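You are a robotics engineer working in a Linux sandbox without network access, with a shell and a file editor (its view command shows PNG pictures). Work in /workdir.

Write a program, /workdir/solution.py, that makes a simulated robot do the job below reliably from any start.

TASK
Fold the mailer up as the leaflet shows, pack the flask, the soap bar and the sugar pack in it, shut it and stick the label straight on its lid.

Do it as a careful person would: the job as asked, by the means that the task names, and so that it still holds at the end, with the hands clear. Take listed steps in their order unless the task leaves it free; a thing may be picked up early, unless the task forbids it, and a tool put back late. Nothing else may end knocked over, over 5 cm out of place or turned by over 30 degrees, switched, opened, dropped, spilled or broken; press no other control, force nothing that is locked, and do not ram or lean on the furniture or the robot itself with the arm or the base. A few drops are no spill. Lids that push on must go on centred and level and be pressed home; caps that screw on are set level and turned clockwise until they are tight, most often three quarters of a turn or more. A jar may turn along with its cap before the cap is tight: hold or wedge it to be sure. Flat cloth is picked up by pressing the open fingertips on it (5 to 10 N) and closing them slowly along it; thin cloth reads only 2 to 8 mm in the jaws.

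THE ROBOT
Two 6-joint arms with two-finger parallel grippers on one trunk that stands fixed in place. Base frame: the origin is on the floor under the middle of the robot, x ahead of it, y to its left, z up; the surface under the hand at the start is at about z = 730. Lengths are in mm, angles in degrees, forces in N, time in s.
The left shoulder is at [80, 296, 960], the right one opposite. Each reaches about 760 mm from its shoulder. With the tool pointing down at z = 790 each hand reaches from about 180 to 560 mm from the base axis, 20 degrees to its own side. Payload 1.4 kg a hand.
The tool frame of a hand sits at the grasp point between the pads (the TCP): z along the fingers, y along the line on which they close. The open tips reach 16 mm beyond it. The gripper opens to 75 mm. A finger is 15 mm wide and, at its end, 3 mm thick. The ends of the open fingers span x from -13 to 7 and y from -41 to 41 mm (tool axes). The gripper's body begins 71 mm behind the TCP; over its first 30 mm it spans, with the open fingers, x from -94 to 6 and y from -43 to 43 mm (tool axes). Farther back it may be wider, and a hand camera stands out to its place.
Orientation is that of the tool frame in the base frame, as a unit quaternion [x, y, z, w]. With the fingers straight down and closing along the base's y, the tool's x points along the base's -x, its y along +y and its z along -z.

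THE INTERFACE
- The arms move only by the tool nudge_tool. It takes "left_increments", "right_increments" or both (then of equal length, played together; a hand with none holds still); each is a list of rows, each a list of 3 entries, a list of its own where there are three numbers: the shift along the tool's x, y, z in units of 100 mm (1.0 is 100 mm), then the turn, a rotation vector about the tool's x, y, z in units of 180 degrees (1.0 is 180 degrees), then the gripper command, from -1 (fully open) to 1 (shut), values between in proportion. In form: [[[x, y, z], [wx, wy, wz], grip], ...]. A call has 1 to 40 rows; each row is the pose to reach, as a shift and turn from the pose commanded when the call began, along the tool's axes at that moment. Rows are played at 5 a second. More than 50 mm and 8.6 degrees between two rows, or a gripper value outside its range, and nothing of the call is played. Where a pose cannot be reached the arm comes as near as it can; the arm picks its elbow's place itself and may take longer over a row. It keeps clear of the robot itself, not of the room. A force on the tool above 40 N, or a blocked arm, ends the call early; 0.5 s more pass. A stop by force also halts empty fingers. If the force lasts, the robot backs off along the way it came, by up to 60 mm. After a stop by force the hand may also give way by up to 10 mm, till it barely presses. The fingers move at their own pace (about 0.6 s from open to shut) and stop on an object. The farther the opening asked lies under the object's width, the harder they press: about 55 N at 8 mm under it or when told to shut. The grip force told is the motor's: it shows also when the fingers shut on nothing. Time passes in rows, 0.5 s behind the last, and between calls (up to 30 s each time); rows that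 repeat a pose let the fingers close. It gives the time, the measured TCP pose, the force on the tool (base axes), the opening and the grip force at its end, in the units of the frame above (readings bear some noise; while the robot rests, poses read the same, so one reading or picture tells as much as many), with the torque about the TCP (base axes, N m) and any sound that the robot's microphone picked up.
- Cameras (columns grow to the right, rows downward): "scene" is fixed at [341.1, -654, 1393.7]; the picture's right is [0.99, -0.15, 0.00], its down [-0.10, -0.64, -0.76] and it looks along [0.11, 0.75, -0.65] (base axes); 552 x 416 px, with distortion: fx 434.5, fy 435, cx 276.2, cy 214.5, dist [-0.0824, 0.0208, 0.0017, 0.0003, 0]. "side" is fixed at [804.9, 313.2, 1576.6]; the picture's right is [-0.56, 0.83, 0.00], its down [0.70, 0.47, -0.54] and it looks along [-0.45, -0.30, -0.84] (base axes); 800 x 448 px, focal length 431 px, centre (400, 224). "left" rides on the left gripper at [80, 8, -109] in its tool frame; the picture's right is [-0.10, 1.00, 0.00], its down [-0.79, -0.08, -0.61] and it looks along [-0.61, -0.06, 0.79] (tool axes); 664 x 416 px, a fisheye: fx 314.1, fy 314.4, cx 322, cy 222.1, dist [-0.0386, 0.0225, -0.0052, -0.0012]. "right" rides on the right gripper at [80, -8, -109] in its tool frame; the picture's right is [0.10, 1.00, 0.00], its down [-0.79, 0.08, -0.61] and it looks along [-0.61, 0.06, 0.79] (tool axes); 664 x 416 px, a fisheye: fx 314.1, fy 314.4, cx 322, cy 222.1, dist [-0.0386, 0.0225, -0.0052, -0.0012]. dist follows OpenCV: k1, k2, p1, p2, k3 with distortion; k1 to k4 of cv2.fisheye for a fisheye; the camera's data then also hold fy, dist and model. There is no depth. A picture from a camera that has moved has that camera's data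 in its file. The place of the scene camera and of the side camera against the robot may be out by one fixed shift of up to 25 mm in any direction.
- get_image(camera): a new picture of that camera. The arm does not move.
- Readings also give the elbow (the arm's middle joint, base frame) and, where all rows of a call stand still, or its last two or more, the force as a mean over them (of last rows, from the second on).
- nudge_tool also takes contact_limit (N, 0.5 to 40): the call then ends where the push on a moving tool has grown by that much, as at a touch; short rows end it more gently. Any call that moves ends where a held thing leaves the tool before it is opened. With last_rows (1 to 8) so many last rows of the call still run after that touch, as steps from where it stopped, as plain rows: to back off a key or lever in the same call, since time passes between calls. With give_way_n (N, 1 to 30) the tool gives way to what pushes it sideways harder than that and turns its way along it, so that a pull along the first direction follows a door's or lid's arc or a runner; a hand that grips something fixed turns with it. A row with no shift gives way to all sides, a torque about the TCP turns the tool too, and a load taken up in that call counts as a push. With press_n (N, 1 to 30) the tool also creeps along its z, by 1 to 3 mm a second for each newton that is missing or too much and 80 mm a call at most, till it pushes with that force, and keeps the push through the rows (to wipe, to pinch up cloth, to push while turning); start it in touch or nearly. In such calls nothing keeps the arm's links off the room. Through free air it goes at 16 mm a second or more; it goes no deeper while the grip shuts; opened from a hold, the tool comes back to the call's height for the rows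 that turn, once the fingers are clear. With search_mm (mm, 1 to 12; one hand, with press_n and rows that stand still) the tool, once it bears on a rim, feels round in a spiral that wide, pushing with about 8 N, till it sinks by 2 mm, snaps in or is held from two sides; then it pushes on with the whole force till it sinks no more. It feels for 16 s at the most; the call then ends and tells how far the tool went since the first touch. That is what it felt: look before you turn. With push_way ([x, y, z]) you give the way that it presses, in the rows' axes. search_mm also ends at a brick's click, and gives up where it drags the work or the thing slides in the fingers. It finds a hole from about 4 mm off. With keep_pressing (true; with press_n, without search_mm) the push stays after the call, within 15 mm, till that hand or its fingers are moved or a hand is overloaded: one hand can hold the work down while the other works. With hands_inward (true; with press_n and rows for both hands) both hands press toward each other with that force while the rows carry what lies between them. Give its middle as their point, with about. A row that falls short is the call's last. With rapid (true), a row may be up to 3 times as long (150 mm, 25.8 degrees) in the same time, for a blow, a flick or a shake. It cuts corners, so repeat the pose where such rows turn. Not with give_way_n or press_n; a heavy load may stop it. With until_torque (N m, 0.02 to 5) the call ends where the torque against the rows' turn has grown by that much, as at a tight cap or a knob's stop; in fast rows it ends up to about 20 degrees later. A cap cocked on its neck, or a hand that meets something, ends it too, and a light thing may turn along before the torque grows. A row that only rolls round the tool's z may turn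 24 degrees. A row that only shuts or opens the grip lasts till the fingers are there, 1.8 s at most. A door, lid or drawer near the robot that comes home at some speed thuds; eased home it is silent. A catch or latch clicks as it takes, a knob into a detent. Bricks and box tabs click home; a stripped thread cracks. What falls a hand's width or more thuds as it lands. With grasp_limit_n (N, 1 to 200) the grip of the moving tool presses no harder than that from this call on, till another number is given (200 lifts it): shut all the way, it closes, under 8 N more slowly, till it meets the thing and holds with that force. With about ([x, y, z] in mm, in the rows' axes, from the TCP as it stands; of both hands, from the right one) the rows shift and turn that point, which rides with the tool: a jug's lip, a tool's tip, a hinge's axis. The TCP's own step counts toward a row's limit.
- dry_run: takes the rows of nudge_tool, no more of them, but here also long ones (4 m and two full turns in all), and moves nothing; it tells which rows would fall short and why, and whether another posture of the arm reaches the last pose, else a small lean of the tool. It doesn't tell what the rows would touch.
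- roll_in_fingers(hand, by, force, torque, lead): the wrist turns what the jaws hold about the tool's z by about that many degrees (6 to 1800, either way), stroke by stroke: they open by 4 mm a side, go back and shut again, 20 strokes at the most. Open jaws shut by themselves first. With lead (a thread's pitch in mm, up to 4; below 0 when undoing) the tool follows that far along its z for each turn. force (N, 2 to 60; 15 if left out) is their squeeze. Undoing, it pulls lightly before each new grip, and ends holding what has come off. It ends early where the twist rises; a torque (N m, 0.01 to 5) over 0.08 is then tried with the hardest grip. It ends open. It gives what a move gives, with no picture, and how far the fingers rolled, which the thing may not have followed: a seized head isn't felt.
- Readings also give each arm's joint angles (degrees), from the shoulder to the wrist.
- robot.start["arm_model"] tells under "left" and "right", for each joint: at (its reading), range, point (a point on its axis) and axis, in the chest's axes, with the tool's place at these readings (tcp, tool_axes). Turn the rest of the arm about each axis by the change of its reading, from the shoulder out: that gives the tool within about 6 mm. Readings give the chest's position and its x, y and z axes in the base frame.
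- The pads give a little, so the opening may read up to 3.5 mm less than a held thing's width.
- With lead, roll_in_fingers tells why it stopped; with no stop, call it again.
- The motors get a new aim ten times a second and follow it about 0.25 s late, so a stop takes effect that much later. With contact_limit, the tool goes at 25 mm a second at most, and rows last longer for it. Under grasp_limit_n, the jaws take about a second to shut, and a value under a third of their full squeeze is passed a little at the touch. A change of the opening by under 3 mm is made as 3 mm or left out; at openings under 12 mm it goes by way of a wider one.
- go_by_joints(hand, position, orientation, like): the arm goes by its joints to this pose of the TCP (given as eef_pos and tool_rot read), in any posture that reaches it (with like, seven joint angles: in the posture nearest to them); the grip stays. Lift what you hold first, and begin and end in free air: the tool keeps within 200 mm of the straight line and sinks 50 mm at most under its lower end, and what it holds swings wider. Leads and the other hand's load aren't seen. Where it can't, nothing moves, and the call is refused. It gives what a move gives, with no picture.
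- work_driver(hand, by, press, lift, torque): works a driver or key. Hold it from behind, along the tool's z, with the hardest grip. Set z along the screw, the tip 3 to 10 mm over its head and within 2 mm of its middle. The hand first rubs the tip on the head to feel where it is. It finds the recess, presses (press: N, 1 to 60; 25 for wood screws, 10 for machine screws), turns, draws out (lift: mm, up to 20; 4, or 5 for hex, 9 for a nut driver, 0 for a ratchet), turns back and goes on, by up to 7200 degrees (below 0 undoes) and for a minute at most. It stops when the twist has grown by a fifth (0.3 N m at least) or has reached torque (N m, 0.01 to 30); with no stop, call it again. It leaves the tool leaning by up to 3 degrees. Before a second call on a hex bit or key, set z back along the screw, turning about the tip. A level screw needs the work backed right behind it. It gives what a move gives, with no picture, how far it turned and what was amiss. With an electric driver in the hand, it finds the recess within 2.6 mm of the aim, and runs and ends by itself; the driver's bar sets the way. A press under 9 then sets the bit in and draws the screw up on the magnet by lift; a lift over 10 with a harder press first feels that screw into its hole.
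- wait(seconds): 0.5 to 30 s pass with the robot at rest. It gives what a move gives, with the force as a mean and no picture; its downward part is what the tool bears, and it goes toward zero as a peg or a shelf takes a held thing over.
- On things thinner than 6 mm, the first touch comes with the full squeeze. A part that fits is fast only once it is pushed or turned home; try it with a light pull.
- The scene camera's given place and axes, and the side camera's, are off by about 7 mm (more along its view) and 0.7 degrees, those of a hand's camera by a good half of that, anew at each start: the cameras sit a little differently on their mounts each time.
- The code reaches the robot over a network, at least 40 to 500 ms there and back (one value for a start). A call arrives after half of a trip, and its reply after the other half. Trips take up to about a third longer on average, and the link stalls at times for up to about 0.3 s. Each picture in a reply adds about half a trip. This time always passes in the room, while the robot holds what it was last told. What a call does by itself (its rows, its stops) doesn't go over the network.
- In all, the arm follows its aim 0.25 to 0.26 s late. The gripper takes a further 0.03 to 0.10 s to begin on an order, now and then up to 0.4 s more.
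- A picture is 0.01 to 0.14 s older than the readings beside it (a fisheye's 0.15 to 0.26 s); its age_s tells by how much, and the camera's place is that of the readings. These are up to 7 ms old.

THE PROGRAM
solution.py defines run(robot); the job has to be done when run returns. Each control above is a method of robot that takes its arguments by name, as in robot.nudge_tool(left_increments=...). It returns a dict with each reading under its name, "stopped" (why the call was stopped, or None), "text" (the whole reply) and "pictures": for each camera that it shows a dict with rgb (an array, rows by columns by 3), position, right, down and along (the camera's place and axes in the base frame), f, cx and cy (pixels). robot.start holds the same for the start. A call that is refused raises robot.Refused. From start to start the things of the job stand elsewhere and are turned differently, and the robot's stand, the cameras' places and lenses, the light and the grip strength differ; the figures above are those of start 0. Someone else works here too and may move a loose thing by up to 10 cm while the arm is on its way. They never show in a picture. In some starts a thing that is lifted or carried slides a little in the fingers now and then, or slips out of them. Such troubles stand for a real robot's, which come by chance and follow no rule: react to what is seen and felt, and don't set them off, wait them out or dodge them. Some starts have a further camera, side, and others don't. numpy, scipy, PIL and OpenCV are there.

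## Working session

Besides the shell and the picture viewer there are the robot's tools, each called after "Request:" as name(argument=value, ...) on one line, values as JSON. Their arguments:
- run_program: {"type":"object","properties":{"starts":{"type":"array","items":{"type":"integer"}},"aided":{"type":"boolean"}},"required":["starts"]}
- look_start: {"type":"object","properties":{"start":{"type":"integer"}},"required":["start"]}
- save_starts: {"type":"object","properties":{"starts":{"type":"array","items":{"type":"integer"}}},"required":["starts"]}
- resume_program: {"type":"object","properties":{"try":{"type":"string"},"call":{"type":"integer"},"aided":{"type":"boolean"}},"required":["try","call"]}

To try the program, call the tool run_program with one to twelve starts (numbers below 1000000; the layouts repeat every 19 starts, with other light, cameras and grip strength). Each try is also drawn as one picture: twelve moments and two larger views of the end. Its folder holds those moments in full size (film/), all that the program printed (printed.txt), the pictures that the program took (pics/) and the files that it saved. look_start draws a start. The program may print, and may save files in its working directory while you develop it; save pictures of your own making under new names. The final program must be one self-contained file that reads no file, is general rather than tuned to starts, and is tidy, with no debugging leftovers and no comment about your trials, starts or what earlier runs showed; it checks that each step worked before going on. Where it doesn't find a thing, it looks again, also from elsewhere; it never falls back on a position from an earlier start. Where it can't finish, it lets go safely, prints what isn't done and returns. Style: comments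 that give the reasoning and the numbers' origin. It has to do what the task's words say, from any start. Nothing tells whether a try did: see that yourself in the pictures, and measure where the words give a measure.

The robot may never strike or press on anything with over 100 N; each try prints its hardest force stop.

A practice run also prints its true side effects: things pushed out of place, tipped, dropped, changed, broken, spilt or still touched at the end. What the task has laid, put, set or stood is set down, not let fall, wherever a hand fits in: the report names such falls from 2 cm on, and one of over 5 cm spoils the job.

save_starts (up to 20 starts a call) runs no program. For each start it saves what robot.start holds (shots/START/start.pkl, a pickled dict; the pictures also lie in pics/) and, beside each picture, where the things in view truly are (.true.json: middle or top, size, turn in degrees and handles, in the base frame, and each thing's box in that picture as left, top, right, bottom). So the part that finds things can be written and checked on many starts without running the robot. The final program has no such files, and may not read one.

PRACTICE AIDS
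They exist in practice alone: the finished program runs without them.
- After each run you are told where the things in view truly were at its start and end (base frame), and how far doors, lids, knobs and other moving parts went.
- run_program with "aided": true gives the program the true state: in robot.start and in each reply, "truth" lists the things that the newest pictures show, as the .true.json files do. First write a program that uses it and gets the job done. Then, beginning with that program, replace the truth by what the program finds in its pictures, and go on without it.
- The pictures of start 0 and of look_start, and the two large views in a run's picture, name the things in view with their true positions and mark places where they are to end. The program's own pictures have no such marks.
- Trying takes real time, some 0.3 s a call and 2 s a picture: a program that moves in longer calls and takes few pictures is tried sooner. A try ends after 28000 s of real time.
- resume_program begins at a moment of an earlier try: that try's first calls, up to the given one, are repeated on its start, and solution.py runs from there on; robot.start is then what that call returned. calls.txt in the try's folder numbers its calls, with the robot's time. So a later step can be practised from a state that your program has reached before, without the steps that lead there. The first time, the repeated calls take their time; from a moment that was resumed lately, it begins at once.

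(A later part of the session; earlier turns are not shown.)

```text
truly, at the start (base frame, mm): mailer middle [333.0, 29.0, 731.0], turned -96.0 degrees; flask middle [311.0, 352.0, 740.0], turned 73.0 degrees; mailer inside top [337.0, 28.0, 733.0], turned -96.0 degrees; soap bar middle [614.0, 364.0, 740.0], turned 105.0 degrees; sugar pack middle [465.0, 290.0, 740.0], turned -25.0 degrees; label middle [519.0, -341.0, 805.0], turned -88.0 degrees; mailer right front ear middle [231.0, -87.0, 731.0], turned to -0.0 degrees (shut 90.0, open 0.0); mailer right outer wall middle [318.0, -106.0, 731.0], turned to -0.0 degrees (shut 90.0, open 0.0); mailer front wall middle [243.0, 38.0, 731.0], turned to 0.0 degrees (shut 90.0, open 0.0); mailer right wall top middle [315.0, -140.0, 731.0], turned to 0.0 degrees (shut 90.0, open 0.0); mailer right inner wall middle [311.0, -174.0, 731.0], turned to 0.0 degrees (shut 90.0, open 0.0); mailer right back ear middle [408.0, -106.0, 731.0], turned to 0.0 degrees (shut 90.0, open 0.0); mailer left inner wall middle [355.0, 231.0, 731.0], turned to 0.0 degrees (shut 90.0, open 0.0); mailer left wall top middle [351.0, 197.0, 731.0], turned to 0.0 degrees (shut 90.0, open 0.0); mailer back wall middle [423.0, 19.0, 731.0], turned to -0.0 degrees (shut 90.0, open 0.0); mailer left front ear middle [258.0, 163.0, 731.0], turned to -0.0 degrees (shut 90.0, open 0.0)
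truly, at the end (base frame, mm): mailer middle [363.0, 0.0, 731.0], turned -93.0 degrees; flask middle [373.0, -2.0, 743.0], turned -4.0 degrees; soap bar middle [375.0, -56.0, 743.0], turned 177.0 degrees; sugar pack middle [376.0, 54.0, 743.0], turned -5.0 degrees; label middle [363.0, -13.0, 794.0], turned -93.0 degrees; mailer right wall top middle [358.0, -100.0, 795.0], turned to 81.1 degrees (shut 90.0, open 0.0); mailer left wall top middle [369.0, 100.0, 795.0], turned to 81.1 degrees (shut 90.0, open 0.0); label feeder middle [578.0, -338.0, 767.0], turned -88.0 degrees; mailer right outer wall middle [357.0, -104.0, 763.0], turned to 89.6 degrees (shut 90.0, open 0.0); mailer right front ear middle [325.0, -98.0, 762.0], turned to 89.5 degrees (shut 90.0, open 0.0); mailer left front ear middle [336.0, 101.0, 762.0], turned to 89.5 degrees (shut 90.0, open 0.0); mailer right inner wall middle [358.0, -97.0, 765.0], turned to 98.2 degrees (shut 90.0, open 0.0); mailer left outer wall middle [369.0, 103.0, 763.0], turned to 89.6 degrees (shut 90.0, open 0.0); mailer right lid wing middle [359.0, -89.0, 769.0], turned to 97.6 degrees (shut 90.0, open 0.0); mailer left inner wall middle [369.0, 96.0, 765.0], turned to 98.1 degrees (shut 90.0, open 0.0); mailer left lid wing middle [369.0, 89.0, 769.0], turned to 95.2 degrees (shut 90.0, open 0.0)
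truly, parts that move: mailer right front ear turns from 90 (shut) to 0 (open) degrees: -0 at the start, -11.4 to 172 on the way, 89.5 at the end; mailer right outer wall turns from 90 (shut) to 0 (open) degrees: -0 at the start, -0 to 89.9 on the way, 89.6 at the end; mailer front wall turns from 90 (shut) to 0 (open) degrees: 0 at the start, 0 to 141.7 on the way, 89.4 at the end; mailer right wall top turns from 90 (shut) to 0 (open) degrees: 0 at the start, -2.6 to 114.1 on the way, 81.1 at the end; mailer right inner wall turns from 90 (shut) to 0 (open) degrees: 0 at the start, -5.4 to 131.3 on the way, 98.2 at the end; mailer right back ear turns from 90 (shut) to 0 (open) degrees: 0 at the start, 0 to 172 on the way, 89.5 at the end; mailer left inner wall turns from 90 (shut) to 0 (open) degrees: 0 at the start, 0 to 121.7 on the way, 98.1 at the end; mailer left wall top turns from 90 (shut) to 0 (open) degrees: 0 at the start, -2.8 to 98.4 on the way, 81.1 at the end

start 35: the program ran to its end; ended at 2120 s after 841 calls; force stops 0; side effects: none; picture: runs/086_start35/film.png
truly, at the start (base frame, mm): mailer middle [297.0, -54.0, 731.0], turned -94.0 degrees; flask middle [224.0, 393.0, 740.0], turned -83.0 degrees; mailer inside top [301.0, -55.0, 733.0], turned -94.0 degrees; soap bar middle [386.0, 279.0, 740.0], turned -96.0 degrees; sugar pack middle [275.0, 270.0, 740.0], turned 72.0 degrees; label middle [326.0, -383.0, 805.0], turned -118.0 degrees; mailer back wall middle [387.0, -60.0, 731.0], turned to -0.0 degrees (shut 90.0, open 0.0); mailer left inner wall middle [310.0, 149.0, 731.0], turned to 0.0 degrees (shut 90.0, open 0.0); mailer front wall middle [207.0, -49.0, 731.0], turned to 0.0 degrees (shut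 90.0, open 0.0); mailer right outer wall middle [288.0, -189.0, 731.0], turned to -0.0 degrees (shut 90.0, open 0.0); mailer right back ear middle [378.0, -186.0, 731.0], turned to 0.0 degrees (shut 90.0, open 0.0); mailer left wall top middle [308.0, 115.0, 731.0], turned to 0.0 degrees (shut 90.0, open 0.0); mailer lid middle [476.0, -66.0, 731.0], turned to -0.0 degrees (shut 90.0, open 0.0); mailer left back ear middle [394.0, 66.0, 731.0], turned to 0.0 degrees (shut 90.0, open 0.0); mailer left outer wall middle [305.0, 80.0, 731.0], turned to -0.0 degrees (shut 90.0, open 0.0); mailer right wall top middle [286.0, -224.0, 731.0], turned to 0.0 degrees (shut 90.0, open 0.0)
truly, at the end (base frame, mm): mailer middle [372.0, 16.0, 731.0], turned -94.0 degrees; flask middle [379.0, 15.0, 743.0], turned 176.0 degrees; mailer inside top [376.0, 16.0, 733.0], turned -94.0 degrees; sugar pack middle [388.0, 72.0, 743.0], turned -3.0 degrees; label middle [374.0, 2.0, 794.0], turned -94.0 degrees; label feeder middle [379.0, -411.0, 767.0], turned -118.0 degrees; mailer left wall top middle [379.0, 116.0, 795.0], turned to 81.0 degrees (shut 90.0, open 0.0); mailer left front ear middle [346.0, 118.0, 762.0], turned to 89.5 degrees (shut 90.0, open 0.0); mailer left outer wall middle [379.0, 119.0, 763.0], turned to 89.6 degrees (shut 90.0, open 0.0); mailer left inner wall middle [378.0, 112.0, 765.0], turned to 98.3 degrees (shut 90.0, open 0.0); mailer left lid wing middle [379.0, 105.0, 769.0], turned to 97.6 degrees (shut 90.0, open 0.0); mailer left back ear middle [411.0, 114.0, 761.0], turned to 89.5 degrees (shut 90.0, open 0.0); mailer right wall top middle [366.0, -84.0, 795.0], turned to 80.7 degrees (shut 90.0, open 0.0); mailer right outer wall middle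 [366.0, -87.0, 763.0], turned to 89.6 degrees (shut 90.0, open 0.0); mailer right front ear middle [333.0, -82.0, 762.0], turned to 89.5 degrees (shut 90.0, open 0.0); mailer right inner wall middle [366.0, -80.0, 765.0], turned to 98.6 degrees (shut 90.0, open 0.0)
truly, parts that move: mailer back wall turns from 90 (shut) to 0 (open) degrees: -0 at the start, -0.2 to 91.2 on the way, 90.9 at the end; mailer left inner wall turns from 90 (shut) to 0 (open) degrees: 0 at the start, 0 to 120.5 on the way, 98.3 at the end; mailer front wall turns from 90 (shut) to 0 (open) degrees: 0 at the start, 0 to 142.4 on the way, 89.4 at the end; mailer right outer wall turns from 90 (shut) to 0 (open) degrees: -0 at the start, -0.5 to 90.4 on the way, 89.6 at the end; mailer right back ear turns from 90 (shut) to 0 (open) degrees: 0 at the start, 0 to 172 on the way, 89.5 at the end; mailer left wall top turns from 90 (shut) to 0 (open) degrees: 0 at the start, -3 to 101.3 on the way, 81 at the end; mailer lid turns from 90 (shut) to 0 (open) degrees: -0 at the start, -3.4 to 91.5 on the way, 91.4 at the end; mailer left back ear turns from 90 (shut) to 0 (open) degrees: 0 at the start, 0 to 172 on the way, 89.5 at the end

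start 37: the program ran to its end; ended at 3301 s after 1757 calls; force stops 1, the hardest at 81 N; side effects: po box left back ear is still touched; po box right side is still touched; po box left front ear is still touched; picture: runs/086_start37/film.png
truly, at the start (base frame, mm): mailer middle [319.0, 78.0, 731.0], turned -95.0 degrees; flask middle [308.0, 396.0, 740.0], turned -51.0 degrees; mailer inside top [323.0, 77.0, 733.0], turned -95.0 degrees; soap bar middle [447.0, 454.0, 740.0], turned -7.0 degrees; sugar pack middle [563.0, 371.0, 740.0], turned 5.0 degrees; label middle [403.0, -198.0, 805.0], turned -64.0 degrees; mailer front wall middle [229.0, 86.0, 731.0], turned to 0.0 degrees (shut 90.0, open 0.0); mailer right front ear middle [219.0, -40.0, 731.0], turned to -0.0 degrees (shut 90.0, open 0.0); mailer right outer wall middle [307.0, -57.0, 731.0], turned to -0.0 degrees (shut 90.0, open 0.0); mailer right wall top middle [304.0, -91.0, 731.0], turned to 0.0 degrees (shut 90.0, open 0.0); mailer back wall middle [409.0, 70.0, 731.0], turned to -0.0 degrees (shut 90.0, open 0.0); mailer right back ear middle [397.0, -56.0, 731.0], turned to 0.0 degrees (shut 90.0, open 0.0); mailer right inner wall middle [301.0, -126.0, 731.0], turned to 0.0 degrees (shut 90.0, open 0.0); mailer left front ear middle [241.0, 211.0, 731.0], turned to -0.0 degrees (shut 90.0, open 0.0); mailer left outer wall middle [331.0, 212.0, 731.0], turned to -0.0 degrees (shut 90.0, open 0.0); mailer left inner wall middle [336.0, 281.0, 731.0], turned to 0.0 degrees (shut 90.0, open 0.0)
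truly, at the end (base frame, mm): mailer middle [373.0, 57.0, 732.0], turned -83.0 degrees; flask middle [336.0, 447.0, 740.0], turned -2.0 degrees; mailer inside top [377.0, 57.0, 734.0], turned -83.0 degrees; soap bar middle [447.0, 454.0, 740.0], turned -7.0 degrees; sugar pack middle [563.0, 371.0, 740.0], turned 5.0 degrees; label middle [403.0, -198.0, 805.0], turned -64.0 degrees; mailer left back ear middle [391.0, 161.0, 761.0], turned to 88.0 degrees (shut 90.0, open 0.0); mailer right back ear middle [417.0, -38.0, 762.0], turned to 90.4 degrees (shut 90.0, open 0.0); mailer right outer wall middle [390.0, -77.0, 737.0], turned to 8.5 degrees (shut 90.0, open 0.0); mailer right front ear middle [349.0, -47.0, 766.0], turned to 89.9 degrees (shut 90.0, open 0.0); mailer left outer wall middle [356.0, 190.0, 738.0], turned to 12.2 degrees (shut 90.0, open 0.0); mailer left inner wall middle [353.0, 206.0, 776.0], turned to 64.6 degrees (shut 90.0, open 0.0); mailer left front ear middle [323.0, 147.0, 765.0], turned to 99.3 degrees (shut 90.0, open 0.0); mailer left wall top middle [351.0, 222.0, 748.0], turned to 48.5 degrees (shut 90.0, open 0.0); mailer right wall top middle [394.0, -109.0, 746.0], turned to 57.6 degrees (shut 90.0, open 0.0); mailer right inner wall middle [394.0, -111.0, 780.0], turned to 22.1 degrees (shut 90.0, open 0.0)
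truly, parts that move: mailer front wall turns from 90 (shut) to 0 (open) degrees: 0 at the start, 0 to 141.9 on the way, 82.2 at the end; mailer right front ear turns from 90 (shut) to 0 (open) degrees: -0 at the start, -11.8 to 172 on the way, 89.9 at the end; mailer right outer wall turns from 90 (shut) to 0 (open) degrees: -0 at the start, -0.1 to 85.9 on the way, 8.5 at the end; mailer right wall top turns from 90 (shut) to 0 (open) degrees: 0 at the start, -2.8 to 100.4 on the way, 57.6 at the end; mailer back wall turns from 90 (shut) to 0 (open) degrees: -0 at the start, -0 to 91.7 on the way, 58.4 at the end; mailer right back ear turns from 90 (shut) to 0 (open) degrees: 0 at the start, 0 to 171.6 on the way, 90.4 at the end; mailer right inner wall turns from 90 (shut) to 0 (open) degrees: 0 at the start, 0 to 112.1 on the way, 22.1 at the end; mailer left front ear turns from 90 (shut) to 0 (open) degrees: -0 at the start, -11.8 to 172 on the way, 99.3 at the end
```

```bash
cd /workdir; wc -l src/*.py; tools/ov.sh 86 2>&1 | head -150
```

```text
   122 src/arm.py
   102 src/base.py
   330 src/bot.py
    67 src/cam.py
    70 src/dev.py
   123 src/find.py
   554 src/fold.py
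   327 src/job.py
   119 src/model.py
   376 src/pack.py
   118 src/shape.py
   250 src/track.py
  2558 total
== 086_start2 last [918] DONE 20 stick_label 2s
[545] heard click, click']
[657] heard click, click']
RESCUE [643]ro [643]rt
== 086_start3 last [1536] DONE 15 load 3s
[968] heard click, click']
[1262] T rolling the ri: the tabs of the right side do not click home
[1458] heard click, click']
    if r.get('time', 0) > globals().get('CAP', 1e9): raise RuntimeError('time cap')
RuntimeError: time cap
RESCUE [835]li [875]lt [875]lo
== 086_start5 last [861] DONE 20 stick_label 1s
[525] heard click, click']
[580] heard click, click']
[647] T packing the fl: the left hand was stopped in row 7 (left hand): the held thing left the tool
== 086_start8 last [863] DONE 18 close 3s
[601] heard click, click']
[646] heard click, click']
[893] T laying the lab: the label is not to be seen on the lid
[907] T laying the lab: the label is no longer where it was
[935] GIVEN UP 19
== 086_start9 last [1023] DONE 20 stick_label 2s
[485] T creasing the l: no hand can get at the left front ear
[660] heard click, click']
[707] heard click, click']
== 086_start15 last [1039] DONE 20 stick_label 2s
[552] heard click, click']
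[676] heard click, click']
[881] T shutting the l: the lid panel stands at 82 degrees, not 85 or more
[947] T laying the lab: the label is not to be seen on the lid
RESCUE [648]rt [648]ri [840]lw [891]tu
== 086_start20 last [645] DONE 14 load 3s
[520] heard click, click']
[582] heard click, click']
[655] T packing the fl: the left hand was stopped in row 9 (left hand): the held thing left the tool
[681] T packing the fl: it found no way there; nothing moved
[681] GIVEN UP 15
== 086_start23 last [2050] DONE 13 load 2s
[450] heard click, click']
[1485] T rolling the ri: the tabs of the right side do not click home
[2017] heard click, click']
    if r.get('time', 0) > globals().get('CAP', 1e9): raise RuntimeError('time cap')
RuntimeError: time cap
RESCUE [1496]ri
== 086_start26 last [857] DONE 20 stick_label 2s
[543] heard click, click']
[602] heard click, click']
== 086_start31 last [808] DONE 20 stick_label 1s
[492] heard click, click']
[541] heard click, click']
== 086_start35 last [840] DONE 20 stick_label 1s
[508] heard click, click']
[579] heard click, click']
== 086_start37 last [543] DONE 10 crease_end 10s
[1295] T raising the ba: the tabs of the left side do not click home
[1474] T rolling the le: the left hand was stopped in row 3 (left hand): the force on the tool passed its limit at 81 N (the readi
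[1488] T rolling the le: the left hand would meet the robot itself
    if r.get('time', 0) > globals().get('CAP', 1e9): raise RuntimeError('time cap')
RuntimeError: time cap
RESCUE [699]li [703]lt [742]lo [1313]fr
```

```bash
cd /workdir; python3 tools/resc.py 86 2>&1 | head -60; python3 tools/stops.py 86 2>&1 | head -60
```

```text
11 3:835 li99/78, 3:846 li99/60, 3:859 li99/49, 3:875 lt80/63, 3:875 lo88/52, 37:699 li99/73, 37:703 lt80/66, 37:714 li99/54, 37:716 lt80/65, 37:727 lt80/65, 37:727 li99/55, 37:742 lo85/52, 37:1084 lt80/66, 37:1084 li99/71, 37:1095 li99/54, 37:1108 li99/54, 37:1110 lt80/64, 37:1313 fr70/85, 37:1332 lt48/67, 37:1332 li-0/-10, 37:1332 lo49/10, 37:1467 li-0/-10, 37:1480 lo52/26, 37:1481 lo52/26, 37:1482 lo51/26, 37:1512 lt80/57, 37:1512 li-0/-10, 37:1517 lo90/26, 37:1685 lo48/12, 37:1715 lo31/13
12 2:643 ro90/51, 2:643 rt80/56, 15:648 rt48/63, 15:648 ri68/52, 23:1496 ri71/53
17 15:840 lw11/97
18 15:891 tu85/99
86:15 543 l left hand out of reach, approached as far as the arm can: row 2 (row 2: the arm would meet the robot's body; short by 6.0 mm and 1.0 degrees) |9 rows; plat -5 at [175. 176. 837.  16.] guard 25 joint 38 [ 31.  25. 137.  10. 102.  30.]
86:15 544 l left hand out of reach, approached as far as the arm can: row 1 (row 1: the arm would meet the robot's body; short by 11.0 mm and 2.0 degrees) |7 rows; plat -8 at [172. 178. 837.  16.] guard 25 joint 38 [ 31.  26. 137.  10. 102.  30.]
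86:2 488 l left hand out of reach, approached as far as the arm can: row 2 (row 2: the arm would meet the robot's body; short by 3.0 mm and 1.0 degrees) |9 rows; plat -3 at [177. 154. 835.  16.] guard 25 joint 38 [ 35.  24. 137.   6. 103.  33.]
86:2 489 l left hand out of reach, approached as far as the arm can: row 1 (row 1: the arm would meet the robot's body; short by 7.0 mm and 1.0 degrees) |7 rows; plat -6 at [174. 156. 835.  16.] guard 25 joint 38 [ 35.  24. 137.   7. 103.  33.]
86:20 564 r right hand out of reach, approached as far as the arm can: row 3 (row 3: the arm would meet the robot's body; short by 5.0 mm and 1.0 degrees) |9 rows; plat -6 at [ 174. -158.  837.   16.] guard 25 joint 39 [ 36.  25. 136.   9. 104.  30.]
86:20 565 r right hand out of reach, approached as far as the arm can: row 1 (row 1: the arm would meet the robot's body; short by 11.0 mm and 2.0 degrees) |6 rows; plat -9 at [ 171. -160.  837.   16.] guard 25 joint 39 [ 36.  25. 136.  10. 104.  31.]
86:23 458 r right hand out of reach, approached as far as the arm can: row 4 (row 4: the arm would meet the robot's body; short by 10.0 mm and 2.0 degrees) |10 rows; plat -10 at [ 170. -214.  806.   16.] guard 25 joint 26 [ 24.  24. 149.  -9. 104.  24.]
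86:23 459 r right hand out of reach, approached as far as the arm can: row 1 (row 1: the arm would meet the robot's body; short by 10.0 mm and 2.0 degrees) |6 rows; plat -10 at [ 170. -214.  806.   16.] guard 25 joint 26 [ 24.  24. 149.  -9. 104.  24.]
86:26 460 r right hand out of reach, approached as far as the arm can: row 4 (row 4: the arm would meet the robot's body; short by 10.0 mm and 2.0 degrees) |10 rows; plat -8 at [ 172. -119.  814.   16.] guard 25 joint 39 [ 37.  29. 136.   8. 108.  49.]
86:26 461 r right hand out of reach, approached as far as the arm can: row 1 (row 1: the arm would meet the robot's body; short by 10.0 mm and 2.0 degrees) |6 rows; plat -8 at [ 172. -119.  814.   16.] guard 25 joint 39 [ 37.  29. 136.   8. 108.  49.]
86:3 508 l left hand out of reach, approached as far as the arm can: row 1 (row 1: the arm would meet the robot's body; short by 4.0 mm and 0.0 degrees) |9 rows; plat -3 at [177.  85. 825.  16.] guard 25 joint 52 [ 45.  33. 123.  17. 108.  44.]
86:3 509 l left hand out of reach, approached as far as the arm can: row 1 (row 1: the arm would meet the robot's body; short by 11.0 mm and 2.0 degrees) |8 rows; plat -8 at [172.  86. 818.  16.] guard 25 joint 52 [ 45.  35. 123.  16. 107.  45.]
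86:31 451 l left hand out of reach, approached as far as the arm can: row 2 (row 2: the arm would meet the robot's body; short by 4.0 mm and 1.0 degrees) |9 rows; plat -3 at [177. 147. 833.  16.] guard 25 joint 44 [ 38.  30. 131.  14. 104.  32.]
86:31 452 l left hand out of reach, approached as far as the arm can: row 1 (row 1: the arm would meet the robot's body; short by 10.0 mm and 2.0 degrees) |7 rows; plat -6 at [174. 149. 833.  16.] guard 25 joint 44 [ 38.  30. 131.  14. 104.  32.]
86:35 461 l left hand out of reach, approached as far as the arm can: row 2 (row 2: the arm would meet the robot's body; short by 14.0 mm and 3.0 degrees) |9 rows; plat -7 at [173. 105. 827.  16.] guard 25 joint 50 [ 45.  34. 125.  15. 104.  36.]
86:35 462 l left hand out of reach, approached as far as the arm can: row 1 (row 1: the arm would meet the robot's body; short by 20.0 mm and 4.0 degrees) |7 rows; plat -10 at [170. 107. 826.  16.] guard 25 joint 50 [ 45.  34. 125.  15. 103.  36.]
86:37 200 l left hand out of reach, approached as far as the arm can: row 4 (row 4: the arm would meet the robot's body; short by 11.0 mm and 3.0 degrees) |11 rows; plat -7 at [173. 319. 810.  16.] guard 25 joint 18 [ 10.  21. 157. -20. 101.  -9.]
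86:37 201 l left hand out of reach, approached as far as the arm can: row 1 (row 1: the arm would meet the robot's body; short by 10.0 mm and 7.0 degrees) |7 rows; plat -6 at [174. 312. 810.  16.] guard 25 joint 18 [ 13.  21. 157. -21. 106.  -8.]
86:5 521 l left hand out of reach, approached as far as the arm can: row 2 (row 2: the arm would meet the robot's body; short by 5.0 mm and 1.0 degrees) |9 rows; plat -4 at [176.  97. 825.  16.] guard 25 joint 53 [ 46.  35. 122.  19. 107.  39.]
86:5 522 l left hand out of reach, approached as far as the arm can: row 1 (row 1: the arm would meet the robot's body; short by 10.0 mm and 2.0 degrees) |7 rows; plat -7 at [173.  99. 824.  16.] guard 25 joint 53 [ 46.  36. 122.  19. 107.  39.]
86:9 273 l left hand out of reach, approached as far as the arm can: row 4 (row 4: the arm would meet the robot's body; short by 3.0 mm and 0.0 degrees) |6 rows; plat 1 at [181. -25. 841.  16.] guard 25 joint 43 [59. 60. 77. 45. 89. 33.]
```

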